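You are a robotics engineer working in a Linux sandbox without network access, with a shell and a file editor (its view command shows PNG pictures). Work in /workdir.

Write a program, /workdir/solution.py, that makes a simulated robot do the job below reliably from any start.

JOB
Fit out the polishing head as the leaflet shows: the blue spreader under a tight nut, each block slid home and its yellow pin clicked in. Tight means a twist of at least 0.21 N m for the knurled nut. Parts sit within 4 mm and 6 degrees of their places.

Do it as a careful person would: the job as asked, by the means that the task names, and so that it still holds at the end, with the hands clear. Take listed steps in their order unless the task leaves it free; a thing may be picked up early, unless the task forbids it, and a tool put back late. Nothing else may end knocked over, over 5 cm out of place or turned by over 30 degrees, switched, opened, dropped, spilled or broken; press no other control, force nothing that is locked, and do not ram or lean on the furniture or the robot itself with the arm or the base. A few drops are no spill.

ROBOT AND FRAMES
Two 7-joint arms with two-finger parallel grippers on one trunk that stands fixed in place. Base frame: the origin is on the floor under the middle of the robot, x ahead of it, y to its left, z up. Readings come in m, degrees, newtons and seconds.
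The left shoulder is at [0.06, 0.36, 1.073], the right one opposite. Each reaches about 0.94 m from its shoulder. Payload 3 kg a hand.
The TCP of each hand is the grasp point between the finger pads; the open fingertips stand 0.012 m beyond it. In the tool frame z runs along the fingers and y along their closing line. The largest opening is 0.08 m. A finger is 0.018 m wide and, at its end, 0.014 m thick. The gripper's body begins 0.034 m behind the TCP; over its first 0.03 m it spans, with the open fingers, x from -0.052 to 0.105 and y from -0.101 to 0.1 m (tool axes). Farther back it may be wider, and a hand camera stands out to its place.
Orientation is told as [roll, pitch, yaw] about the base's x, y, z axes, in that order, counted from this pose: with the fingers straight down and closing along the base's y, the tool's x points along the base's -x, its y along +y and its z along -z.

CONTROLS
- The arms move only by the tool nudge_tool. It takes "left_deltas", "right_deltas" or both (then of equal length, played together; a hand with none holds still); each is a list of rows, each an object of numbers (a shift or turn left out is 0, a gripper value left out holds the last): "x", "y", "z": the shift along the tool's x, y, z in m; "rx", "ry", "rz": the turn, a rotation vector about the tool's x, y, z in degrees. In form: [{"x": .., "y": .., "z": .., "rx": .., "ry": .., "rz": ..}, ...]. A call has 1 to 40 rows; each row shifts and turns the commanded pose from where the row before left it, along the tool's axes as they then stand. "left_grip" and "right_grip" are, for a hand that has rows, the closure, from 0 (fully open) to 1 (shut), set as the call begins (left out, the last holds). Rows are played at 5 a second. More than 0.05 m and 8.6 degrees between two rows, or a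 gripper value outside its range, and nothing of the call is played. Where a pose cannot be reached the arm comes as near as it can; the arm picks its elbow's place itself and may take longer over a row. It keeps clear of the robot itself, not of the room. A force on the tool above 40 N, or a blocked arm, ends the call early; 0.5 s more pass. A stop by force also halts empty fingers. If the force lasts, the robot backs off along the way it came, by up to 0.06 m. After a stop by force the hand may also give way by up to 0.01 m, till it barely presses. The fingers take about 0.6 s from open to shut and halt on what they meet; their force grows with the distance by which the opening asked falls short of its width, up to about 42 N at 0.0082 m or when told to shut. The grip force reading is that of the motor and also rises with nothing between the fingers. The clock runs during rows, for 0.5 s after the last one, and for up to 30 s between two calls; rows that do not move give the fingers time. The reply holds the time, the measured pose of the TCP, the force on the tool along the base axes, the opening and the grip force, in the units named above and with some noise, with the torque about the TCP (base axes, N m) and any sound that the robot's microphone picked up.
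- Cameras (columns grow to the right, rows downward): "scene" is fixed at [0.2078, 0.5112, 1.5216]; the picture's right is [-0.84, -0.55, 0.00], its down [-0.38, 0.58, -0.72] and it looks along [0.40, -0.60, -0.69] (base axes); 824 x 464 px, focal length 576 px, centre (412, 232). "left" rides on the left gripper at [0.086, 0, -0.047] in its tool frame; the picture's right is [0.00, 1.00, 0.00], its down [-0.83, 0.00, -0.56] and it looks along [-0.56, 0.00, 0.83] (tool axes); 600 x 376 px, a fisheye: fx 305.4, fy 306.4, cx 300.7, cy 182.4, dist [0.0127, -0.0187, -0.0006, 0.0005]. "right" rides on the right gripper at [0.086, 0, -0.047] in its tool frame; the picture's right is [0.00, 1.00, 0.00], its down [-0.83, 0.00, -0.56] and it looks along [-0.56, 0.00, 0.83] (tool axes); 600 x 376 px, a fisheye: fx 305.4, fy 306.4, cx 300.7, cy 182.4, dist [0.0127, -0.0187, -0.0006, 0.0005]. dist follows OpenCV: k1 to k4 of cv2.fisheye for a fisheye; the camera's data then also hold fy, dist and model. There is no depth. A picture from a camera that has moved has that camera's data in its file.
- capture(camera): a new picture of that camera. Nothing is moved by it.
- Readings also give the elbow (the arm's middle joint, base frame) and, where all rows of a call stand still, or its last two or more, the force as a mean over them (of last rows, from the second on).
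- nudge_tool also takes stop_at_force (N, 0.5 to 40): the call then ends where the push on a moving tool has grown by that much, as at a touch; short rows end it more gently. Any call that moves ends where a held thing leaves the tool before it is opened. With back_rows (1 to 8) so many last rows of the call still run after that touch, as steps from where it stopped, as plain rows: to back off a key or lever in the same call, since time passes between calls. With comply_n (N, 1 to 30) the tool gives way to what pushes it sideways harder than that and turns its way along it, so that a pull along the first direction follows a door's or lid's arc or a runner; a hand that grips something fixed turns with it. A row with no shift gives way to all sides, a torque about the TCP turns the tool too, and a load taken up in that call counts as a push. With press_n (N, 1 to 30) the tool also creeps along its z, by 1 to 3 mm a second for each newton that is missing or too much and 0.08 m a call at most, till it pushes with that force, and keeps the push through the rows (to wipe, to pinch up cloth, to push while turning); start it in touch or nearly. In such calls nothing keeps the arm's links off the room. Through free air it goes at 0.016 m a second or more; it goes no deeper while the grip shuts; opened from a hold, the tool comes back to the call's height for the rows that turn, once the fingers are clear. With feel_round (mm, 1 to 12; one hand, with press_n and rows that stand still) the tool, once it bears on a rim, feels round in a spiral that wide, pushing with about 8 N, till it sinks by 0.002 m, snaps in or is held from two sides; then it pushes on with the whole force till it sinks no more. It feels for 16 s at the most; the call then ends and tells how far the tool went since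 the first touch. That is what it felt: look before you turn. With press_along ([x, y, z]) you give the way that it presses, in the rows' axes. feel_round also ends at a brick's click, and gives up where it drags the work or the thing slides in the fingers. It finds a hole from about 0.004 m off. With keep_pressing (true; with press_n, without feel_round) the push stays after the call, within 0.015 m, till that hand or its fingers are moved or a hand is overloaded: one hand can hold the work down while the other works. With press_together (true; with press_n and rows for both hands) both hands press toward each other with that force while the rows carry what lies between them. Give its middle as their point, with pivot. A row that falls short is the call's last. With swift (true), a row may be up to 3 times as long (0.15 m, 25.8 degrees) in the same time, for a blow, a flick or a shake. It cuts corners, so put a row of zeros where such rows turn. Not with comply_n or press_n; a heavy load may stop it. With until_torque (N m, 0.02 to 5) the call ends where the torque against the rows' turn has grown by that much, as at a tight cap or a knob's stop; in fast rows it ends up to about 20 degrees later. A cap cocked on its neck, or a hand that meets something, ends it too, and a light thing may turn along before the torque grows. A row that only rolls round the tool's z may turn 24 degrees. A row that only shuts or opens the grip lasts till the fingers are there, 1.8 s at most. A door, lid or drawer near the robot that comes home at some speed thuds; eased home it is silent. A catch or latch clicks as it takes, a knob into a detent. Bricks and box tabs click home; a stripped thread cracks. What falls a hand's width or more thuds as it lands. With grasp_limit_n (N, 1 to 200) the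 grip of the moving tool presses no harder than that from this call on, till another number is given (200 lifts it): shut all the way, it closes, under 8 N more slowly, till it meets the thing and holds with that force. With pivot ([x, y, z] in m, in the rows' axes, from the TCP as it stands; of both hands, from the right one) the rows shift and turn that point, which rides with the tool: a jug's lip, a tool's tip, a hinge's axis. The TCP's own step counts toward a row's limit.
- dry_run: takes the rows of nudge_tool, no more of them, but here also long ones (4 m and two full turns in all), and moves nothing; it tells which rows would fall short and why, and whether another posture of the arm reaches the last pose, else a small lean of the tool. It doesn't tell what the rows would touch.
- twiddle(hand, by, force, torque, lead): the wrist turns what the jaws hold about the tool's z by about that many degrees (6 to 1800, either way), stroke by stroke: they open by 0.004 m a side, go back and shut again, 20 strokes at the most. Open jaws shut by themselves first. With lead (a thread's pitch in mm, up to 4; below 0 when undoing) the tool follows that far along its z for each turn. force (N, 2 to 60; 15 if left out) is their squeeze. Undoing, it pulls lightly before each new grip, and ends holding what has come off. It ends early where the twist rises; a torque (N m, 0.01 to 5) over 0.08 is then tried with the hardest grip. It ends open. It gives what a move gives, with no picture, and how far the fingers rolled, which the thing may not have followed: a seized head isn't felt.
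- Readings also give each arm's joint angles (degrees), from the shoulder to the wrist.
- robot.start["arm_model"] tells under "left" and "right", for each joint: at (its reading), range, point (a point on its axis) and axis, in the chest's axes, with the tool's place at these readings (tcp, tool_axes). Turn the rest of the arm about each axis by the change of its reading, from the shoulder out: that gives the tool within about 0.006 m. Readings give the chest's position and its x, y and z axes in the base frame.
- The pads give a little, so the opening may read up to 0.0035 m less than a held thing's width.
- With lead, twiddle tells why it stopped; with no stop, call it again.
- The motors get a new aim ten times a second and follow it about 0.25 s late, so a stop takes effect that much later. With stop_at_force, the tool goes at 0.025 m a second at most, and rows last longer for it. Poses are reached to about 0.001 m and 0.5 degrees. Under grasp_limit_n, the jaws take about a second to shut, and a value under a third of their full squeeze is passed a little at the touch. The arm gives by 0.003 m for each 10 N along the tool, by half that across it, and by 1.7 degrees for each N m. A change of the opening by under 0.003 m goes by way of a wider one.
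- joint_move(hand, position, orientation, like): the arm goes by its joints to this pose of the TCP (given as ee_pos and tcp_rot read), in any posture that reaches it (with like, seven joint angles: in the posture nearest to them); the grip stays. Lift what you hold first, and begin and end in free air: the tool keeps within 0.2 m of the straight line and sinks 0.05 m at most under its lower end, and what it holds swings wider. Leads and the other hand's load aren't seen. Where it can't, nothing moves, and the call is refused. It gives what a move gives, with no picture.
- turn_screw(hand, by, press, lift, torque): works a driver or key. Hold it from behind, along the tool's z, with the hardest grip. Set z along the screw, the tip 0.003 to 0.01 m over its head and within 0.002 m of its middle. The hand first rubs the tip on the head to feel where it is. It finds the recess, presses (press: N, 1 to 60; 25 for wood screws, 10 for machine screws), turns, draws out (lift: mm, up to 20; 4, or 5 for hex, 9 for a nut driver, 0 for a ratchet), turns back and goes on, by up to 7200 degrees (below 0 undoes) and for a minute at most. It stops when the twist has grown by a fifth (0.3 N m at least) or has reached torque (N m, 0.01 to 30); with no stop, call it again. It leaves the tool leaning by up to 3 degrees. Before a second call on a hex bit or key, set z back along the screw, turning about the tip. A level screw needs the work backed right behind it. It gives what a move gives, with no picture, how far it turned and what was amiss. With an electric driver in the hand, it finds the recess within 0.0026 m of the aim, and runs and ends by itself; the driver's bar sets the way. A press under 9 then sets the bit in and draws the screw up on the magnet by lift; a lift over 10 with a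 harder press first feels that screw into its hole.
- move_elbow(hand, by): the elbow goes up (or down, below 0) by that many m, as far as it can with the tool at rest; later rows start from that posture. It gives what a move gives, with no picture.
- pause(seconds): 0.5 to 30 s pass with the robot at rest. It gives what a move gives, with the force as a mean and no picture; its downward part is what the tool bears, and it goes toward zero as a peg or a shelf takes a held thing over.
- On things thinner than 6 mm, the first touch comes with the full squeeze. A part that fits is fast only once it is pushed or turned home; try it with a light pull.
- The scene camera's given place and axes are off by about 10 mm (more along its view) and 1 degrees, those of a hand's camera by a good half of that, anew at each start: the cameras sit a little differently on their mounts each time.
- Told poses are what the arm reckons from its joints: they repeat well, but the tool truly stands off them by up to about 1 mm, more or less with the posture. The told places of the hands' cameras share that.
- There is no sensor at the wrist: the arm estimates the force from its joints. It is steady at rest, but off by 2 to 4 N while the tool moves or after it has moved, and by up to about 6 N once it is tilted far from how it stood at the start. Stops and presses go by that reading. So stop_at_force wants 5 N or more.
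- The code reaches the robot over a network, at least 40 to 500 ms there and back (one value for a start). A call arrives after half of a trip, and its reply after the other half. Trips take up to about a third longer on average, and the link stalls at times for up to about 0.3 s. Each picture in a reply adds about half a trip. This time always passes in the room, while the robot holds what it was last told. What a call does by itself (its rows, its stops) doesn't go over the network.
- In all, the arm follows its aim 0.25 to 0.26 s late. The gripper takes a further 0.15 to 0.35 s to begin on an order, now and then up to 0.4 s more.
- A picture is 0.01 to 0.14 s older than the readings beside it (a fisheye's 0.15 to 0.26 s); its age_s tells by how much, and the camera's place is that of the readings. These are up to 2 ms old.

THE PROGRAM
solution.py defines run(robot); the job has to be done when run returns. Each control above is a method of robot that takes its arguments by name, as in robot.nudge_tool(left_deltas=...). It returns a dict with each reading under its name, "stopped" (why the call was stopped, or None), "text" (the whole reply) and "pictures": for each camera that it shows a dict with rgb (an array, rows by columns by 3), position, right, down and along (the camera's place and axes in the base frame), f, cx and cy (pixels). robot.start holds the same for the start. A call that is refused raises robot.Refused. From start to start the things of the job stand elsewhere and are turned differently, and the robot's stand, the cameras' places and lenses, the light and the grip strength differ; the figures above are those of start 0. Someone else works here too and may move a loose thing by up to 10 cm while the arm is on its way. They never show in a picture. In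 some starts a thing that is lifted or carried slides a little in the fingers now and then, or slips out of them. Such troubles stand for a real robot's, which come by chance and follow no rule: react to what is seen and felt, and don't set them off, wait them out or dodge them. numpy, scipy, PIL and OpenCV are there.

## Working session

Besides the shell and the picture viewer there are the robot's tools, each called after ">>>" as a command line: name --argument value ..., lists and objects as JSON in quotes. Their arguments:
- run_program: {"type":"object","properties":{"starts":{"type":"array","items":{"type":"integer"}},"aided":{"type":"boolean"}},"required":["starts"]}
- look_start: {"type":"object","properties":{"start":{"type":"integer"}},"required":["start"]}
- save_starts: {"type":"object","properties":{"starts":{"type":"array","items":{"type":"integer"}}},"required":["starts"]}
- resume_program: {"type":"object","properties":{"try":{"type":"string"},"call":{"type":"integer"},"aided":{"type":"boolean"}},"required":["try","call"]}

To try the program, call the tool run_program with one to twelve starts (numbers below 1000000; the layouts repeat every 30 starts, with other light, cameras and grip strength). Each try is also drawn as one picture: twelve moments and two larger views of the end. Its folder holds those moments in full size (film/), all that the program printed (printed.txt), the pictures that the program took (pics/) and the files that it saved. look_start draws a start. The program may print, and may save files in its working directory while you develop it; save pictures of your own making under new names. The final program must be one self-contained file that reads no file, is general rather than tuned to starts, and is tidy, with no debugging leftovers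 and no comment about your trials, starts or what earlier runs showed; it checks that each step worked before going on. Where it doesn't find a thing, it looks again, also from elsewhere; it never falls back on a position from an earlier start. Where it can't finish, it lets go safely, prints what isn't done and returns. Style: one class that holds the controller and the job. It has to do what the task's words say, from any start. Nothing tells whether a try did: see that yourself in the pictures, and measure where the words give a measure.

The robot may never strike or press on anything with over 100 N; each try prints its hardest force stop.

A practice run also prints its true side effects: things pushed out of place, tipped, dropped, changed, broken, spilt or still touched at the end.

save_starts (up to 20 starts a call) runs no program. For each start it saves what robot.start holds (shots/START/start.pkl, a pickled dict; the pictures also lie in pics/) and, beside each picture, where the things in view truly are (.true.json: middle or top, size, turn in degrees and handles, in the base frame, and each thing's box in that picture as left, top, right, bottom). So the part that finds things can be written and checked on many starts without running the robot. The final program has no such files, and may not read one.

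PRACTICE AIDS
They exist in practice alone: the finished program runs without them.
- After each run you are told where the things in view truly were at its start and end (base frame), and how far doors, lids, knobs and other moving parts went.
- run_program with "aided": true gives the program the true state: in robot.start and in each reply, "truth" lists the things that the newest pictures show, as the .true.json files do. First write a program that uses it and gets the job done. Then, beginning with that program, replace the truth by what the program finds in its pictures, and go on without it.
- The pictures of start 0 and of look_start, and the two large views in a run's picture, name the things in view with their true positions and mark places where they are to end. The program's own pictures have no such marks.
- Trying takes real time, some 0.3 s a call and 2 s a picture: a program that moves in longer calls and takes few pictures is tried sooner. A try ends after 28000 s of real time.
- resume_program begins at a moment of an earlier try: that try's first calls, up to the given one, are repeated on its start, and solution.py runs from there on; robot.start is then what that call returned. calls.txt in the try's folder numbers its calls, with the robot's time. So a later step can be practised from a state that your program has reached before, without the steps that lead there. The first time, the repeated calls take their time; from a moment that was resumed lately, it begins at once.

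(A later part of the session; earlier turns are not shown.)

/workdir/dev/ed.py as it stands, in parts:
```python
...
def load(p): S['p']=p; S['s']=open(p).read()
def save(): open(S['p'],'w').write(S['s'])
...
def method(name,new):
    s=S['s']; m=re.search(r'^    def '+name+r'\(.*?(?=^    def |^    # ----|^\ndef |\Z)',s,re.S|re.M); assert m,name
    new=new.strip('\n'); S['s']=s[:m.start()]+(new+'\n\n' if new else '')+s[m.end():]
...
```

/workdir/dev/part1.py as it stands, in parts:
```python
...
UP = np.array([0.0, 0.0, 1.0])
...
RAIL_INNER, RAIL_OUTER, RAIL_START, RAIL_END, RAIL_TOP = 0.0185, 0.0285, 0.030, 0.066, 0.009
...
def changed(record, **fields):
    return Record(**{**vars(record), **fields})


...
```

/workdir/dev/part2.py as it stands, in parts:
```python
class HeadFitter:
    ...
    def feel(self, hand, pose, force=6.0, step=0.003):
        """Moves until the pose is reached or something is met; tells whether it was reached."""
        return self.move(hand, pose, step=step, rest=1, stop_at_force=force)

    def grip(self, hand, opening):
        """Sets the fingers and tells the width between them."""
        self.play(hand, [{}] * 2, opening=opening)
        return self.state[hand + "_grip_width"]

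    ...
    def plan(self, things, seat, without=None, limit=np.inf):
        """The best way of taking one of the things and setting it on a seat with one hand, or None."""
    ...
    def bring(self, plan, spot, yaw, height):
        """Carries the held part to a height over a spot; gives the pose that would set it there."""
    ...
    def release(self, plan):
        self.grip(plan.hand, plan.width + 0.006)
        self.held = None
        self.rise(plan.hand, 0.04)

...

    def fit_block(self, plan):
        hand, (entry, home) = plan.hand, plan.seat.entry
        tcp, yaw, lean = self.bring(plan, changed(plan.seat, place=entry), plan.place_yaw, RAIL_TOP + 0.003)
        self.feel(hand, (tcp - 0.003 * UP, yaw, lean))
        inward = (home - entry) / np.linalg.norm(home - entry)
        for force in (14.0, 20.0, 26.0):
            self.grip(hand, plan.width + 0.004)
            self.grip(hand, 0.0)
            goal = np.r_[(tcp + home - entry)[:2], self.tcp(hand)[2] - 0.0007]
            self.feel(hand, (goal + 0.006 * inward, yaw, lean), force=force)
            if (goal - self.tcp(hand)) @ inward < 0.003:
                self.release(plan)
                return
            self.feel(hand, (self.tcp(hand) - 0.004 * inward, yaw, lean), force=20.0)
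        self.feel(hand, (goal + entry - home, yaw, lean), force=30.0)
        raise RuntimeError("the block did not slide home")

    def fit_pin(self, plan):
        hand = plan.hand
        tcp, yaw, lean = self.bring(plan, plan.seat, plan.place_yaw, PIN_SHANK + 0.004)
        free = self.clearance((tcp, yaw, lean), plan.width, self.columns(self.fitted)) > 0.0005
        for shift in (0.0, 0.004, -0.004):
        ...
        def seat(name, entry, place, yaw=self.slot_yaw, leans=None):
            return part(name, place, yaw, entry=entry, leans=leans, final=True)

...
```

```bash
cd /workdir/dev && cat mk.sh exp2.py exp5.py harness.py wrap.py ed.py tr.sh w.sh; ls /workdir /workdir/dev
```

```text
#!/bin/bash
# mk.sh [exp.py]: builds core.py and solution.py (with the dev harness when an experiment file is given)
cd /workdir/dev; cat part1.py part2.py > core.py
if [ -n "$1" ]; then cat core.py harness.py wrap.py $1 > ../solution.py; else cp core.py ../solution.py; fi

def run(robot):
    import time
    R = Logged(robot); f = HeadFitter(R); t0 = time.process_time()
    try:
        f.run()
    except Exception:
        traceback.print_exc(file=_LOG[0]); builtins.print(traceback.format_exc()[-300:])
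    finally:
        print('head', f.head, f.slot_yaw, f.head_for, 'cpu', time.process_time() - t0)
        R.save(head=f.head, slot_yaw=f.slot_yaw, mount=f.mount, neutral=f.neutral, head_for=f.head_for)

def run(robot):
    import time
    R = Logged(robot); f = HeadFitter(R); t0 = time.process_time()
    rng = np.random.default_rng(int(np.asarray(robot.start['pictures']['left']['rgb']).sum()) % 100000)
    bring, all_seats, budget = f.bring, f.seats, dict(BUDGET)
    def seats():
        s = all_seats()
        return s[2:] if SKIP else s
    def dropping(plan, spot, yaw, height):
        name = spot.name
        if budget[name] > 0 and not f.is_astray(plan.thing) and spot is not plan.thing and plan.seat.final:
            budget[name] -= 1
            hand = plan.hand; here = f.pose(hand); there = holding(plan, spot, yaw)
            tip = TIP * (rng.random() < (0.8 if name == "pin" else 0.4)) * (name in TIPPED)
            def at(s):
                p = [a + s * (b - a) for a, b in zip(here, there)]; p[0] = np.r_[p[0][:2], f.bench + CARRY_HEIGHT + 0.016]; p[2] = here[2] - tip; return p
            s = rng.uniform(0.05, 0.5) if name == 'pin' else rng.uniform(*SHARE)
            f.travel(hand, *at(s))
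            f.move(hand, at(min(1.0, s + 0.08)), step=0.01, rest=3, opening=plan.width + 0.014)
            f.grip(hand, 0.0)
            raise RuntimeError(f'INJECTED drop of {name}')
        return bring(plan, spot, yaw, height)
    f.bring, f.seats = dropping, seats
    try:
        f.run()
    except Exception:
        traceback.print_exc(file=_LOG[0]); builtins.print(traceback.format_exc()[-300:])
    finally:
        print('head', f.head, f.slot_yaw, f.head_for, 'cpu', time.process_time() - t0)
        builtins.print([s.name[0] for s in f.fitted])
        R.save(head=f.head, slot_yaw=f.slot_yaw, mount=f.mount, neutral=f.neutral, head_for=f.head_for)
BUDGET, SKIP, TIP, TIPPED, SHARE = dict(spreader=1, nut=1, block=2, pin=1), False, 35, ('nut','block','pin'), (0.2, 0.9)


# ======================= dev harness =======================
import pickle, traceback, builtins
_LOG = []
def print(*a, **k):
    if not _LOG: _LOG.append(open('trace.txt', 'w', buffering=1))
    builtins.print(*a, file=_LOG[0])
class Logged:
    def __init__(s, robot):
        s._r = robot; s.start = robot.start; s.Refused = robot.Refused; s.log = []; s.n = 0; s.tag = ''; s.quiet = False
    def __getattr__(s, name):
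        f = getattr(s._r, name)
        def call(**kw):
            r = f(**kw); s.n += 1
            h = kw.get('hand') or kw.get('camera') or ('left' if 'left_deltas' in kw else 'right')
            if name == 'capture':
                s.log.append(dict(tag=f'c{s.n} {s.tag}', cam=h, pic=r['pictures'][h], truth=r.get('truth'), state={k: v for k, v in r.items() if k not in ('pictures', 'truth', 'text')}))
                print(f'  [{s.n}] pic#{len(s.log)-1} {h}')
            elif name != 'dry_run':
                o = {k: (len(v) if k.endswith('deltas') else (round(v, 3) if isinstance(v, float) else v)) for k, v in kw.items() if k not in ('hand', 'press_along', 'position', 'orientation', 'like', 'pivot')}
                extra = {k: v for k, v in r.items() if k not in s.start and k != 'truth' and 'mean force' not in k and 'allow a turn' not in k and not k.startswith(('stopped', 'stops so'))}
                print(f"  [{s.n}] {name[:5]} {h[0]} {str(o).replace(chr(39),'').replace('right_','').replace('left_','')} t{r['time']} {r[h+'_ee_pos']} {r[h+'_tcp_rot']} F{r[h+'_contact_force']} Tz{r[h+'_torque'][2]} w{r[h+'_grip_width']} q{[round(q) for q in r[h+'_joint angles']]} e{[round(q,2) for q in r[h+'_elbow']]}", ('STOP:' + r['stopped'][:110]) if r['stopped'] else '', extra or '')
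            return r
        return call
    def save(s, **extra):
        pickle.dump(s.log, open('log.pkl', 'wb')); pickle.dump(extra, open('extra.pkl', 'wb'))

def _show(x):
    if isinstance(x, Record):
        if hasattr(x, 'thing'): return f"<{x.thing.name}@{np.round(x.thing.place,4)} y{x.thing.yaw:.0f} t{x.thing.tilt:.0f} {x.hand} lean{x.lean:.0f} off{np.round(x.offset,3)} turn{x.turn} way{x.way} sw{x.sweep:.3f} w{x.width} cost{x.cost:.0f} yaws {x.pick_yaw:.0f}>{x.place_yaw:.0f} seat {np.round(x.seat.place,4)} t{x.seat.tilt} final={x.seat.final}>"
        if hasattr(x, 'rgb'): return 'view'
        if hasattr(x, 'entry'): return f"<seat {x.name} {np.round(x.place,4)}" + (f" s{x.score:.2f}>" if hasattr(x, 'score') else '>')
        if hasattr(x, 'score'): return f"<{x.name}@{np.round(x.place,4)} y{x.yaw:.1f} t{x.tilt:.0f} s{x.score:.2f}>"
        return 'rec'
    if isinstance(x, np.ndarray): return str(np.round(x, 4))
    if isinstance(x, (tuple, list)): return '(' + ', '.join(map(_show, x)) + ')'
    if isinstance(x, float): return f'{x:.4f}'
    return str(x)
def _wrap(name):
    f = getattr(HeadFitter, name)
    def g(self, *a, **k):
        old = self.robot.tag; self.robot.tag = name
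        if name in _LOUD: print(f'> {name}', *map(_show, a[1:3] if name == 'examine' else a[:1]))
        try:
            r = f(self, *a, **k)
        except Exception as e:
            print(f'! {name}: {e!r}'); raise
        finally:
            self.robot.tag = old
        if r is not None: print(f'< {name} =', _show(r))
        return r
    setattr(HeadFitter, name, g)
_LOUD = ['find_head', 'calibrate', 'pick', 'set_down', 'fit_spreader', 'fit_nut', 'fit_block', 'fit_pin', 'recover', 'inspect', 'press_pin', 'examine']
for _n in _LOUD + ['bring', 'survey', 'tighten', 'is_seated']:
    if hasattr(HeadFitter, _n): _wrap(_n)
_measure, _sag, _locate = measure, sag, locate
def measure(views, guess, *a, **k):
    r = _measure(views, guess, *a, **k)
    import sys
    if sys._getframe(1).f_code.co_name in ('pick', 'shows_seated'): print(f'    measure {_show(r)}')
    return r
def sag(view, thing):
    r = _sag(view, thing); print(f'    sag {r:.4f}'); return r
def locate(*a):
    r = _locate(*a); print(f'    locate {_show(r)}'); return r
"""tiny edit helpers: from ed import *; load('part2.py'); rep(a,b); method(name,new); func(name,new); save()"""
import re
S={}
def load(p): S['p']=p; S['s']=open(p).read()
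def save(): open(S['p'],'w').write(S['s'])
def rep(a,b):
    assert S['s'].count(a)==1,(S['s'].count(a),a)
    S['s']=S['s'].replace(a,b)
def method(name,new):
    s=S['s']; m=re.search(r'^    def '+name+r'\(.*?(?=^    def |^    # ----|^\ndef |\Z)',s,re.S|re.M); assert m,name
    new=new.strip('\n'); S['s']=s[:m.start()]+(new+'\n\n' if new else '')+s[m.end():]
def func(name,new):
    s=S['s']; m=re.search(r'^def '+name+r'\(.*?(?=^def |^@|^# |^[A-Z]|\Z)',s,re.S|re.M); assert m,name
    new=new.strip('\n'); S['s']=s[:m.start()]+(new+'\n\n\n' if new else '')+s[m.end():]
#!/bin/bash
# tr.sh RUN : troubles per start
for d in /workdir/runs/$1_*; do echo "== ${d##*/} $(grep -o 'cpu [0-9]*' $d/trace.txt)"; awk '/^  \[[0-9]+\]/{c=$1} /^Trouble|^Giving|^Not fitted|^Traceback|locate|pick = False|left the tool|passed its limit|blocked|heard.: \[?.(thud|crack)/{ if ($0 ~ /^  \[/) {match($0,/STOP:.*/); print "   ",c,substr($0,RSTART,120)} else if ($0 !~ /^!|Error/) print "   ",c,substr($0,1,130)}' $d/trace.txt; done
#!/bin/bash
# w.sh RUN START from to : trace window by call number
awk -v a=$3 -v b=$4 '/^  \[[0-9]+\]/{c=substr($1,2)+0} c>=a&&c<=b' /workdir/runs/$1_start$2/trace.txt | sed -e 's/ e\[[^]]*\]//' -e 's/; the commanded pose[^{]*//' -e 's/(.* hand): the force on the tool changed by as much as was asked/force/' -e 's/stopped in row/row/' -e 's/deltas: //' -e 's/nudge //' -e 's/, / /g' | cut -c1-${5:-220}
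/workdir:
dev
pics
runs
shots
solution.py
start0
v

/workdir/dev:
a.txt
b.txt
base.py
cal0.pkl
core.py
core_old.py
d13.py
d15.py
d16.py
data.py
e1.py
e2.py
e3.py
e4.py
e5.py
e6.py
e7.py
e8.py
e9.py
ed.py
exp1.py
exp2.py
exp3.py
exp4.py
exp5.py
harness.py
heads.pkl
heads.py
lib.py
mk.sh
ms.py
p.sh
part1.py
part1_013.py
part1_014.py
part1_016.py
part2.py
part2_013.py
part2_014.py
part2_016.py
see.py
sh.py
t1.py
t10.py
t11.py
t12.py
t13.py
t14.py
t15.py
t16.py
t17.py
t18.py
t19.py
t2.py
t20.py
t21.py
t22.py
t23.py
t24.py
t25.py
t26.py
t27.py
t28.py
t29.py
t3.py
t30.py
t31.py
t32.py
t33.py
t34.py
t35.py
t36.py
t4.py
t5.py
t6.py
t7.py
t8.py
t9.py
tr.sh
w.sh
wrap.py
```

```bash
cd /workdir/dev && cp part1.py part1_017.py && cp part2.py part2_017.py && cat > /tmp/e.py <<'EOF'
from ed import *
load('part2.py')
method('fit_block', '''
    def fit_block(self, plan):
        hand, (entry, home) = plan.hand, plan.seat.entry
        tcp, yaw, lean = self.bring(plan, changed(plan.seat, place=entry), plan.place_yaw, RAIL_TOP + 0.003)
        self.feel(hand, (tcp - 0.003 * UP, yaw, lean))
        inward = (home - entry) / np.linalg.norm(home - entry)
        for force, back in ((14.0, 0.0), (20.0, 0.004), (26.0, 0.004)):
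            if back:
                self.feel(hand, (self.tcp(hand) - back * inward, yaw, lean), force=20.0)
            self.grip(hand, plan.width + 0.004)
            self.grip(hand, 0.0)
            goal = np.r_[(tcp + home - entry)[:2], self.tcp(hand)[2] - 0.0007]
            self.feel(hand, (goal + 0.008 * inward, yaw, lean), force=force)
            short = (goal - self.tcp(hand)) @ inward
            if short < 0.003:
                break
        if short > 0.008:
            self.feel(hand, (goal + entry - home, yaw, lean), force=30.0)
            raise RuntimeError("the block did not slide home")
        self.release(plan)
''')
save()
EOF
python3 /tmp/e.py 2>&1 || PYTHONPATH=. python3 /tmp/e.py; ./mk.sh exp2.py; python3 -c "import ast;ast.parse(open('/workdir/solution.py').read())"; grep -n "short" part2.py
```

```text
Traceback (most recent call last):
  File "/tmp/e.py", line 1, in <module>
    from ed import *
ModuleNotFoundError: No module named 'ed'
127:            raise RuntimeError(f"the {hand} arm falls short of its aim")
708:            short = (goal - self.tcp(hand)) @ inward
709:            if short < 0.003:
711:        if short > 0.008:
```

>>> run_program --starts '[200,201,202,203,204,205,206,207,208,209,210,211]' --aided true

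```text
start 200: the program ran to its end; ended at 781 s after 440 calls; force stops 2, the hardest at 97 N; side effects: none; picture: runs/018_start200/film.png
truly, at the start (base frame, m): water spreader middle [0.65, 0.118, 0.724], turned -2.0 degrees; abrasive block middle [0.721, -0.167, 0.738], turned -168.0 degrees; abrasive block middle [0.61, 0.194, 0.738], turned 114.0 degrees; abrasive block middle [0.78, 0.107, 0.738], turned 2.0 degrees; abrasive block middle [0.739, 0.236, 0.738], turned 1.0 degrees; knurled nut middle [0.634, 0.341, 0.728], turned 73.0 degrees; locking pin middle [0.612, -0.028, 0.747], turned -88.0 degrees; locking pin middle [0.613, -0.068, 0.747], turned -88.0 degrees; locking pin middle [0.615, -0.108, 0.747], turned -88.0 degrees; locking pin middle [0.616, -0.148, 0.747], turned -88.0 degrees; pin rack middle [0.614, -0.088, 0.731], turned -88.0 degrees
truly, at the end (base frame, m): water spreader middle [0.795, -0.025, 0.773], turned 135.0 degrees; abrasive block middle [0.835, -0.066, 0.782], turned 135.0 degrees; abrasive block middle [0.836, 0.015, 0.782], turned -135.0 degrees; abrasive block middle [0.755, -0.066, 0.782], turned 45.0 degrees; abrasive block middle [0.755, 0.016, 0.782], turned -45.0 degrees; knurled nut middle [0.795, -0.025, 0.786], turned -142.0 degrees; locking pin middle [0.728, -0.092, 0.769], turned -70.0 degrees; locking pin middle [0.728, 0.041, 0.769], turned -90.0 degrees; locking pin middle [0.86, 0.04, 0.775], turned -81.0 degrees

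start 201: the program ran to its end; ended at 260 s after 119 calls; force stops 0; side effects: none; picture: runs/018_start201/film.png
truly, at the start (base frame, m): water spreader middle [0.741, 0.032, 0.724], turned 96.0 degrees; abrasive block middle [0.691, -0.227, 0.738], turned 97.0 degrees; abrasive block middle [0.638, -0.034, 0.738], turned 111.0 degrees; abrasive block middle [0.621, 0.101, 0.738], turned -17.0 degrees; abrasive block middle [0.689, 0.201, 0.738], turned 68.0 degrees; knurled nut middle [0.735, 0.114, 0.728], turned 142.0 degrees; locking pin middle [0.599, -0.149, 0.747], turned -97.0 degrees; locking pin middle [0.594, -0.189, 0.747], turned -97.0 degrees; locking pin middle [0.59, -0.228, 0.747], turned -97.0 degrees; locking pin middle [0.585, -0.268, 0.747], turned -97.0 degrees; pin rack middle [0.592, -0.208, 0.731], turned -97.0 degrees
truly, at the end (base frame, m): water spreader middle [0.795, -0.125, 0.773], turned -36.0 degrees; abrasive block middle [0.691, -0.227, 0.738], turned 97.0 degrees; abrasive block middle [0.638, -0.034, 0.738], turned 111.0 degrees; abrasive block middle [0.621, 0.101, 0.738], turned -17.0 degrees; abrasive block middle [0.689, 0.201, 0.738], turned 68.0 degrees; knurled nut middle [0.71, 0.006, 0.735], turned -151.0 degrees; locking pin middle [0.599, -0.149, 0.747], turned -97.0 degrees; locking pin middle [0.594, -0.189, 0.747], turned -97.0 degrees; locking pin middle [0.59, -0.228, 0.747], turned -97.0 degrees; locking pin middle [0.585, -0.268, 0.747], turned -97.0 degrees; pin rack middle [0.592, -0.208, 0.731], turned -97.0 degrees

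start 202: the program ran to its end; ended at 627 s after 332 calls; force stops 0; side effects: none; picture: runs/018_start202/film.png
truly, at the start (base frame, m): water spreader middle [0.573, -0.219, 0.724], turned 82.0 degrees; abrasive block middle [0.534, 0.358, 0.738], turned 120.0 degrees; abrasive block middle [0.515, -0.003, 0.738], turned -95.0 degrees; abrasive block middle [0.513, 0.133, 0.738], turned -167.0 degrees; abrasive block middle [0.672, 0.05, 0.738], turned 7.0 degrees; knurled nut middle [0.603, 0.253, 0.728], turned 148.0 degrees; locking pin middle [0.443, -0.117, 0.747], turned -86.0 degrees; locking pin middle [0.446, -0.157, 0.747], turned -86.0 degrees; locking pin middle [0.449, -0.197, 0.747], turned -86.0 degrees; locking pin middle [0.451, -0.237, 0.747], turned -86.0 degrees; laid stone strip middle [0.703, 0.152, 0.728], turned 44.0 degrees; laid stone strip middle [0.727, 0.151, 0.728], turned 44.0 degrees; laid stone strip middle [0.716, 0.204, 0.728], turned -46.0 degrees; laid stone strip middle [0.751, 0.151, 0.728], turned 44.0 degrees; pin rack middle [0.447, -0.177, 0.731], turned -86.0 degrees; laid stone strip middle [0.74, 0.203, 0.728], turned -46.0 degrees
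truly, at the end (base frame, m): water spreader middle [0.646, -0.075, 0.773], turned 90.0 degrees; abrasive block middle [0.605, -0.034, 0.782], turned 135.0 degrees; abrasive block middle [0.686, -0.116, 0.782], turned -45.0 degrees; abrasive block middle [0.686, -0.035, 0.782], turned 45.0 degrees; abrasive block middle [0.605, -0.116, 0.782], turned 45.0 degrees; knurled nut middle [0.645, -0.075, 0.786], turned -146.0 degrees; locking pin middle [0.712, -0.008, 0.769], turned 90.0 degrees; locking pin middle [0.712, -0.142, 0.769], turned -10.0 degrees; locking pin middle [0.578, -0.008, 0.769], turned -174.0 degrees; locking pin middle [0.578, -0.141, 0.769], turned -60.0 degrees; pin rack middle [0.448, -0.177, 0.731], turned -87.0 degrees

start 203: the program ran to its end; ended at 780 s after 405 calls; force stops 0; side effects: none; picture: runs/018_start203/film.png
truly, at the start (base frame, m): water spreader middle [0.771, 0.295, 0.724], turned -33.0 degrees; abrasive block middle [0.613, 0.012, 0.738], turned 17.0 degrees; abrasive block middle [0.598, 0.234, 0.738], turned -16.0 degrees; abrasive block middle [0.724, 0.146, 0.738], turned 82.0 degrees; abrasive block middle [0.688, 0.299, 0.738], turned 46.0 degrees; knurled nut middle [0.704, 0.216, 0.728], turned 144.0 degrees; locking pin middle [0.623, -0.1, 0.747], turned -96.0 degrees; locking pin middle [0.619, -0.14, 0.747], turned -96.0 degrees; locking pin middle [0.615, -0.18, 0.747], turned -96.0 degrees; locking pin middle [0.611, -0.22, 0.747], turned -96.0 degrees; pin rack middle [0.617, -0.16, 0.731], turned -96.0 degrees; laid stone strip middle [0.855, 0.257, 0.728], turned 44.0 degrees; laid stone strip middle [0.858, 0.362, 0.728], turned 44.0 degrees; laid stone strip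 middle [0.868, 0.309, 0.728], turned -46.0 degrees; laid stone strip middle [0.866, 0.204, 0.728], turned -46.0 degrees; laid stone strip middle [0.853, 0.152, 0.728], turned 44.0 degrees
truly, at the end (base frame, m): water spreader middle [0.796, -0.075, 0.773], turned 135.0 degrees; abrasive block middle [0.835, -0.116, 0.782], turned 135.0 degrees; abrasive block middle [0.835, -0.034, 0.782], turned 45.0 degrees; abrasive block middle [0.754, -0.115, 0.782], turned -135.0 degrees; abrasive block middle [0.754, -0.035, 0.782], turned 135.0 degrees; knurled nut middle [0.795, -0.075, 0.786], turned -66.0 degrees; locking pin middle [0.862, -0.009, 0.77], turned 89.0 degrees; locking pin middle [0.728, -0.009, 0.769], turned -174.0 degrees; locking pin middle [0.729, -0.142, 0.769], turned -70.0 degrees; locking pin middle [0.861, -0.142, 0.769], turned 16.0 degrees; pin rack middle [0.617, -0.16, 0.731], turned -96.0 degrees

start 204: the program ran to its end; ended at 761 s after 438 calls; force stops 1, the hardest at 40 N; side effects: none; picture: runs/018_start204/film.png
truly, at the start (base frame, m): water spreader middle [0.734, 0.004, 0.724], turned -130.0 degrees; abrasive block middle [0.531, -0.014, 0.738], turned 44.0 degrees; abrasive block middle [0.612, 0.092, 0.738], turned -91.0 degrees; abrasive block middle [0.508, 0.204, 0.738], turned 22.0 degrees; abrasive block middle [0.591, 0.201, 0.738], turned -73.0 degrees; knurled nut middle [0.618, 0.021, 0.728], turned -84.0 degrees; locking pin middle [0.575, -0.1, 0.747], turned -80.0 degrees; locking pin middle [0.582, -0.139, 0.747], turned -80.0 degrees; locking pin middle [0.589, -0.179, 0.747], turned -80.0 degrees; locking pin middle [0.596, -0.218, 0.747], turned -80.0 degrees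; pin rack middle [0.586, -0.159, 0.731], turned -80.0 degrees; laid stone strip middle [0.755, 0.207, 0.728], turned 44.0 degrees; laid stone strip middle [0.766, 0.154, 0.728], turned -46.0 degrees; laid stone strip middle [0.768, 0.259, 0.728], turned -46.0 degrees; laid stone strip middle [0.753, 0.102, 0.728], turned 44.0 degrees; laid stone strip middle [0.779, 0.206, 0.728], turned 44.0 degrees
truly, at the end (base frame, m): water spreader middle [0.695, -0.125, 0.773], turned 0.0 degrees; abrasive block middle [0.736, -0.085, 0.782], turned -135.0 degrees; abrasive block middle [0.655, -0.084, 0.782], turned 135.0 degrees; abrasive block middle [0.736, -0.165, 0.782], turned 135.0 degrees; abrasive block middle [0.655, -0.166, 0.782], turned -135.0 degrees; knurled nut middle [0.695, -0.125, 0.786], turned 58.0 degrees; locking pin middle [0.762, -0.192, 0.769], turned 76.0 degrees; locking pin middle [0.629, -0.192, 0.769], turned -54.0 degrees; locking pin middle [0.628, -0.058, 0.769], turned -148.0 degrees; locking pin middle [0.762, -0.059, 0.769], turned 94.0 degrees; pin rack middle [0.585, -0.159, 0.731], turned -80.0 degrees

start 205: the program ran to its end; ended at 573 s after 284 calls; force stops 0; side effects: none; picture: runs/018_start205/film.png
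truly, at the start (base frame, m): water spreader middle [0.635, 0.215, 0.724], turned 163.0 degrees; abrasive block middle [0.732, 0.03, 0.738], turned 107.0 degrees; abrasive block middle [0.605, 0.086, 0.738], turned -94.0 degrees; abrasive block middle [0.679, 0.296, 0.738], turned 10.0 degrees; abrasive block middle [0.763, 0.183, 0.738], turned -132.0 degrees; knurled nut middle [0.67, 0.143, 0.728], turned 52.0 degrees; locking pin middle [0.675, -0.135, 0.747], turned -112.0 degrees; locking pin middle [0.66, -0.172, 0.747], turned -112.0 degrees; locking pin middle [0.645, -0.209, 0.747], turned -112.0 degrees; locking pin middle [0.63, -0.246, 0.747], turned -112.0 degrees; pin rack middle [0.652, -0.19, 0.731], turned -112.0 degrees; laid stone strip middle [0.855, 0.207, 0.728], turned 44.0 degrees; laid stone strip middle [0.853, 0.102, 0.728], turned 44.0 degrees; laid stone strip middle [0.866, 0.154, 0.728], turned -46.0 degrees
truly, at the end (base frame, m): water spreader middle [0.795, -0.125, 0.773], turned 89.0 degrees; abrasive block middle [0.836, -0.165, 0.782], turned -45.0 degrees; abrasive block middle [0.835, -0.084, 0.782], turned -135.0 degrees; abrasive block middle [0.754, -0.084, 0.782], turned 135.0 degrees; abrasive block middle [0.755, -0.166, 0.782], turned -135.0 degrees; knurled nut middle [0.795, -0.125, 0.786], turned -143.0 degrees; locking pin middle [0.675, -0.135, 0.747], turned -112.0 degrees; locking pin middle [0.66, -0.172, 0.747], turned -112.0 degrees; locking pin middle [0.645, -0.209, 0.747], turned -112.0 degrees; locking pin middle [0.861, -0.059, 0.77], turned 92.0 degrees; pin rack middle [0.652, -0.19, 0.731], turned -112.0 degrees

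start 206: the program ran to its end; ended at 849 s after 401 calls; force stops 0; side effects: none; picture: runs/018_start206/film.png
truly, at the start (base frame, m): water spreader middle [0.72, 0.291, 0.724], turned 34.0 degrees; abrasive block middle [0.608, -0.049, 0.738], turned -61.0 degrees; abrasive block middle [0.608, 0.063, 0.738], turned -35.0 degrees; abrasive block middle [0.624, 0.197, 0.738], turned -62.0 degrees; abrasive block middle [0.693, 0.117, 0.738], turned -175.0 degrees; knurled nut middle [0.825, -0.002, 0.728], turned 166.0 degrees; locking pin middle [0.59, -0.128, 0.747], turned -89.0 degrees; locking pin middle [0.591, -0.168, 0.747], turned -89.0 degrees; locking pin middle [0.591, -0.208, 0.747], turned -89.0 degrees; locking pin middle [0.592, -0.248, 0.747], turned -89.0 degrees; pin rack middle [0.591, -0.188, 0.731], turned -89.0 degrees; laid stone strip middle [0.858, 0.312, 0.728], turned 44.0 degrees; laid stone strip middle [0.855, 0.207, 0.728], turned 44.0 degrees; laid stone strip middle [0.868, 0.259, 0.728], turned -46.0 degrees; laid stone strip middle [0.881, 0.312, 0.728], turned 44.0 degrees; laid stone strip middle [0.871, 0.364, 0.728], turned -46.0 degrees
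truly, at the end (base frame, m): water spreader middle [0.796, -0.125, 0.773], turned -45.0 degrees; abrasive block middle [0.836, -0.166, 0.782], turned -45.0 degrees; abrasive block middle [0.836, -0.084, 0.782], turned -135.0 degrees; abrasive block middle [0.754, -0.166, 0.782], turned 45.0 degrees; abrasive block middle [0.755, -0.084, 0.782], turned -45.0 degrees; knurled nut middle [0.795, -0.125, 0.786], turned -28.0 degrees; locking pin middle [0.862, -0.058, 0.77], turned 90.0 degrees; locking pin middle [0.728, -0.058, 0.769], turned -177.0 degrees; locking pin middle [0.728, -0.192, 0.769], turned -62.0 degrees; locking pin middle [0.861, -0.192, 0.769], turned 6.0 degrees; pin rack middle [0.591, -0.188, 0.731], turned -89.0 degrees

start 207: the program ran to its end; ended at 540 s after 314 calls; force stops 0; side effects: none; picture: runs/018_start207/film.png
truly, at the start (base frame, m): water spreader middle [0.584, -0.007, 0.724], turned 173.0 degrees; abrasive block middle [0.668, -0.038, 0.738], turned -76.0 degrees; abrasive block middle [0.643, 0.244, 0.738], turned -33.0 degrees; abrasive block middle [0.605, 0.151, 0.738], turned -2.0 degrees; abrasive block middle [0.726, 0.146, 0.738], turned -30.0 degrees; knurled nut middle [0.767, 0.256, 0.728], turned 81.0 degrees; locking pin middle [0.651, -0.139, 0.747], turned -80.0 degrees; locking pin middle [0.658, -0.178, 0.747], turned -80.0 degrees; locking pin middle [0.666, -0.218, 0.747], turned -80.0 degrees; locking pin middle [0.673, -0.257, 0.747], turned -80.0 degrees; pin rack middle [0.662, -0.198, 0.731], turned -80.0 degrees; laid stone strip middle [0.855, 0.207, 0.728], turned 44.0 degrees; laid stone strip middle [0.858, 0.312, 0.728], turned 44.0 degrees; laid stone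 strip middle [0.868, 0.259, 0.728], turned -46.0 degrees; laid stone strip middle [0.879, 0.206, 0.728], turned 44.0 degrees; laid stone strip middle [0.866, 0.154, 0.728], turned -46.0 degrees
truly, at the end (base frame, m): water spreader middle [0.796, -0.125, 0.773], turned -180.0 degrees; abrasive block middle [0.836, -0.085, 0.782], turned 45.0 degrees; abrasive block middle [0.754, -0.166, 0.782], turned 45.0 degrees; abrasive block middle [0.836, -0.166, 0.782], turned -45.0 degrees; abrasive block middle [0.755, -0.084, 0.782], turned 135.0 degrees; knurled nut middle [0.795, -0.125, 0.786], turned -138.0 degrees; locking pin middle [0.862, -0.192, 0.769], turned 26.0 degrees; locking pin middle [0.659, -0.178, 0.747], turned -80.0 degrees; locking pin middle [0.666, -0.218, 0.747], turned -80.0 degrees; locking pin middle [0.861, -0.059, 0.77], turned 93.0 degrees

start 208: the program ran to its end; ended at 392 s after 227 calls; force stops 0; side effects: none; picture: runs/018_start208/film.png
truly, at the start (base frame, m): water spreader middle [0.789, -0.012, 0.724], turned 42.0 degrees; abrasive block middle [0.585, -0.201, 0.738], turned 22.0 degrees; abrasive block middle [0.484, 0.257, 0.738], turned -98.0 degrees; abrasive block middle [0.505, 0.107, 0.738], turned -111.0 degrees; abrasive block middle [0.636, 0.182, 0.738], turned -102.0 degrees; knurled nut middle [0.553, -0.023, 0.728], turned 145.0 degrees; locking pin middle [0.497, -0.141, 0.747], turned -88.0 degrees; locking pin middle [0.498, -0.181, 0.747], turned -88.0 degrees; locking pin middle [0.5, -0.221, 0.747], turned -88.0 degrees; locking pin middle [0.501, -0.261, 0.747], turned -88.0 degrees; pin rack middle [0.499, -0.201, 0.731], turned -88.0 degrees; laid stone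 strip middle [0.755, 0.207, 0.728], turned 44.0 degrees; laid stone strip middle [0.753, 0.102, 0.728], turned 44.0 degrees; laid stone strip middle [0.766, 0.154, 0.728], turned -46.0 degrees; laid stone strip middle [0.779, 0.206, 0.728], turned 44.0 degrees; laid stone strip middle [0.768, 0.259, 0.728], turned -46.0 degrees
truly, at the end (base frame, m): water spreader middle [0.695, -0.124, 0.773], turned -135.0 degrees; abrasive block middle [0.736, -0.085, 0.782], turned -135.0 degrees; abrasive block middle [0.484, 0.257, 0.738], turned -98.0 degrees; abrasive block middle [0.736, -0.165, 0.782], turned -45.0 degrees; abrasive block middle [0.636, 0.182, 0.738], turned -102.0 degrees; knurled nut middle [0.695, -0.125, 0.786], turned -48.0 degrees; locking pin middle [0.497, -0.141, 0.747], turned -88.0 degrees; locking pin middle [0.498, -0.181, 0.747], turned -88.0 degrees; locking pin middle [0.5, -0.221, 0.747], turned -88.0 degrees; locking pin middle [0.501, -0.261, 0.747], turned -88.0 degrees; pin rack middle [0.499, -0.201, 0.731], turned -88.0 degrees

start 209: the program ran to its end; ended at 553 s after 311 calls; force stops 0; side effects: none; picture: runs/018_start209/film.png
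truly, at the start (base frame, m): water spreader middle [0.747, 0.101, 0.724], turned 121.0 degrees; abrasive block middle [0.615, 0.04, 0.738], turned 9.0 degrees; abrasive block middle [0.625, 0.14, 0.738], turned -46.0 degrees; abrasive block middle [0.742, 0.252, 0.738], turned 99.0 degrees; abrasive block middle [0.715, 0.347, 0.738], turned 109.0 degrees; knurled nut middle [0.626, 0.311, 0.728], turned -81.0 degrees; locking pin middle [0.607, -0.059, 0.747], turned -95.0 degrees; locking pin middle [0.604, -0.099, 0.747], turned -95.0 degrees; locking pin middle [0.6, -0.139, 0.747], turned -95.0 degrees; locking pin middle [0.597, -0.179, 0.747], turned -95.0 degrees; pin rack middle [0.602, -0.119, 0.731], turned -95.0 degrees
truly, at the end (base frame, m): water spreader middle [0.796, -0.025, 0.773], turned 180.0 degrees; abrasive block middle [0.835, -0.066, 0.782], turned 135.0 degrees; abrasive block middle [0.835, 0.016, 0.782], turned 45.0 degrees; abrasive block middle [0.755, -0.066, 0.782], turned -135.0 degrees; abrasive block middle [0.755, 0.016, 0.782], turned 135.0 degrees; knurled nut middle [0.795, -0.025, 0.786], turned -66.0 degrees; locking pin middle [0.607, -0.059, 0.747], turned -95.0 degrees; locking pin middle [0.862, 0.041, 0.769], turned 72.0 degrees; locking pin middle [0.6, -0.139, 0.747], turned -95.0 degrees; locking pin middle [0.862, -0.092, 0.77], turned 18.0 degrees

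start 210: the program ran to its end; ended at 692 s after 379 calls; force stops 0; side effects: none; picture: runs/018_start210/film.png
truly, at the start (base frame, m): water spreader middle [0.583, 0.011, 0.724], turned 8.0 degrees; abrasive block middle [0.647, -0.314, 0.738], turned -108.0 degrees; abrasive block middle [0.602, -0.1, 0.738], turned 158.0 degrees; abrasive block middle [0.644, 0.259, 0.738], turned -104.0 degrees; abrasive block middle [0.68, 0.07, 0.738], turned -49.0 degrees; knurled nut middle [0.611, 0.17, 0.728], turned -10.0 degrees; locking pin middle [0.555, -0.185, 0.747], turned -98.0 degrees; locking pin middle [0.55, -0.225, 0.747], turned -98.0 degrees; locking pin middle [0.544, -0.264, 0.747], turned -98.0 degrees; locking pin middle [0.538, -0.304, 0.747], turned -98.0 degrees; pin rack middle [0.547, -0.245, 0.731], turned -98.0 degrees; laid stone strip middle [0.805, 0.157, 0.728], turned 44.0 degrees; laid stone strip middle [0.816, 0.104, 0.728], turned -46.0 degrees; laid stone strip middle [0.818, 0.209, 0.728], turned -46.0 degrees; laid stone strip middle [0.803, 0.052, 0.728], turned 44.0 degrees; laid stone strip middle [0.808, 0.262, 0.728], turned 44.0 degrees
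truly, at the end (base frame, m): water spreader middle [0.745, -0.176, 0.773], turned -1.0 degrees; abrasive block middle [0.785, -0.216, 0.782], turned -45.0 degrees; abrasive block middle [0.786, -0.135, 0.782], turned 45.0 degrees; abrasive block middle [0.705, -0.216, 0.782], turned 45.0 degrees; abrasive block middle [0.704, -0.135, 0.782], turned -45.0 degrees; knurled nut middle [0.745, -0.175, 0.786], turned 135.0 degrees; locking pin middle [0.811, -0.109, 0.769], turned 92.0 degrees; locking pin middle [0.812, -0.242, 0.769], turned 4.0 degrees; locking pin middle [0.679, -0.109, 0.769], turned -177.0 degrees; locking pin middle [0.679, -0.241, 0.769], turned -58.0 degrees; pin rack middle [0.547, -0.245, 0.731], turned -98.0 degrees

start 211: the program ran to its end; ended at 685 s after 344 calls; force stops 0; side effects: none; picture: runs/018_start211/film.png
truly, at the start (base frame, m): water spreader middle [0.679, 0.221, 0.724], turned -12.0 degrees; abrasive block middle [0.644, -0.011, 0.738], turned -11.0 degrees; abrasive block middle [0.744, 0.071, 0.738], turned 19.0 degrees; abrasive block middle [0.598, 0.203, 0.738], turned -27.0 degrees; abrasive block middle [0.772, 0.157, 0.741], turned 141.0 degrees; knurled nut middle [0.773, 0.27, 0.728], turned 168.0 degrees; locking pin middle [0.627, -0.144, 0.747], turned -80.0 degrees; locking pin middle [0.634, -0.184, 0.747], turned -80.0 degrees; locking pin middle [0.641, -0.223, 0.747], turned -80.0 degrees; locking pin middle [0.649, -0.262, 0.747], turned -80.0 degrees; pin rack middle [0.638, -0.203, 0.731], turned -80.0 degrees; laid stone strip middle [0.855, 0.207, 0.728], turned 44.0 degrees; laid stone strip middle [0.868, 0.259, 0.728], turned -46.0 degrees; laid stone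 strip middle [0.858, 0.312, 0.728], turned 44.0 degrees; laid stone strip middle [0.866, 0.154, 0.728], turned -46.0 degrees; laid stone strip middle [0.853, 0.102, 0.728], turned 44.0 degrees
truly, at the end (base frame, m): water spreader middle [0.795, -0.125, 0.773], turned -45.0 degrees; abrasive block middle [0.835, -0.166, 0.782], turned 135.0 degrees; abrasive block middle [0.755, -0.084, 0.782], turned 135.0 degrees; abrasive block middle [0.835, -0.084, 0.782], turned 45.0 degrees; abrasive block middle [0.755, -0.166, 0.782], turned -135.0 degrees; knurled nut middle [0.795, -0.125, 0.786], turned -56.0 degrees; locking pin middle [0.862, -0.192, 0.769], turned 34.0 degrees; locking pin middle [0.634, -0.184, 0.747], turned -80.0 degrees; locking pin middle [0.641, -0.223, 0.747], turned -80.0 degrees; locking pin middle [0.862, -0.058, 0.769], turned 93.0 degrees; pin rack middle [0.638, -0.203, 0.731], turned -80.0 degrees
```

```bash
cd /workdir/dev && ./tr.sh 018; for s in 200 201 205 207 208 209 211; do echo "-- $s"; cat ../runs/018_start$s/printed.txt | tail -5 | cut -c1-300; done
```

```text
== 018_start200 cpu 40
    [41] < pick = False
    [120] STOP:stopped in row 7 (right hand): the force on the tool passed its limit at 42 N (the readings are from after the 
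    [413]     locate <pin@[0.8621 0.0418 0.7503] y0.0 t0 s0.80>
    [422] STOP:stopped in row 1 (left hand): the force on the tool passed its limit at 97 N (the readings are from after the  
    [422] Trouble: the fingers missed the pin
    [433] Trouble: the fingers missed the pin
    [438] < pick = False
    [438] Giving up: no pin could be found and brought to its place
    [440] Not fitted: 1 x pin
== 018_start201 cpu 12
    [101] STOP:stopped in row 8 (right hand): the held thing left the tool; the commanded pose is now the measured one 
    [101] Trouble: the right arm was stopped: stopped in row 8 (right hand): the held thing left the tool; the commanded pose is now the mea
    [117]     locate <nut@[0.7066 0.0131 0.7343] y297.4 t90 s0.92>
    [117] Giving up: no nut could be found and brought to its place
    [119] Not fitted: 1 x nut, 4 x block, 4 x pin
== 018_start202 cpu 11
== 018_start203 cpu 13
    [41] Trouble: the fingers met something on their way down to the spreader
    [48] Trouble: the fingers met something on their way down to the spreader
== 018_start204 cpu 23
    [132] STOP:stopped in row 1 (right hand): the force on the tool passed its limit at 40 N (the readings are from after the 
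    [188] STOP:stopped in row 7 (right hand): the held thing left the tool; the commanded pose is now the measured one 
    [188] Trouble: the right arm was stopped: stopped in row 7 (right hand): the held thing left the tool; the commanded pose is now the mea
    [204]     locate <block@[0.5082 0.2089 0.7189] y22.6 t0 s0.96>
    [269] STOP:stopped in row 8 (right hand): the held thing left the tool; the commanded pose is now the measured one 
    [269] Trouble: the right arm was stopped: stopped in row 8 (right hand): the held thing left the tool; the commanded pose is now the mea
    [285]     locate <block@[0.5931 0.2023 0.7189] y101.3 t0 s0.96>
    [300] STOP:stopped in row 1 (right hand): the held thing left the tool; the commanded pose is now the measured one 
    [300] Trouble: the right arm was stopped: stopped in row 1 (right hand): the held thing left the tool; the commanded pose is now the mea
    [316]     locate <block@[0.5936 0.2023 0.7189] y101.6 t0 s0.96>
== 018_start205 cpu 10
    [232] < pick = False
    [282] Giving up: no pin could be found and brought to its place
    [284] Not fitted: 3 x pin
== 018_start206 cpu 15
== 018_start207 cpu 12
    [41] < pick = False
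    [312] Giving up: no pin could be found and brought to its place
    [314] Not fitted: 2 x pin
== 018_start208 cpu 12
    [80]     locate <block@[0.485  0.2574 0.7193] y81.4 t0 s0.97>
    [225] Giving up: no block could be found and brought to its place
    [227] Not fitted: 2 x block, 4 x pin
== 018_start209 cpu 12
    [309] Giving up: no pin could be found and brought to its place
    [311] Not fitted: 2 x pin
== 018_start210 cpu 11
== 018_start211 cpu 12
    [342] Giving up: no pin could be found and brought to its place
    [344] Not fitted: 2 x pin
-- 200
-- 201
-- 205
-- 207
-- 208
-- 209
-- 211
```

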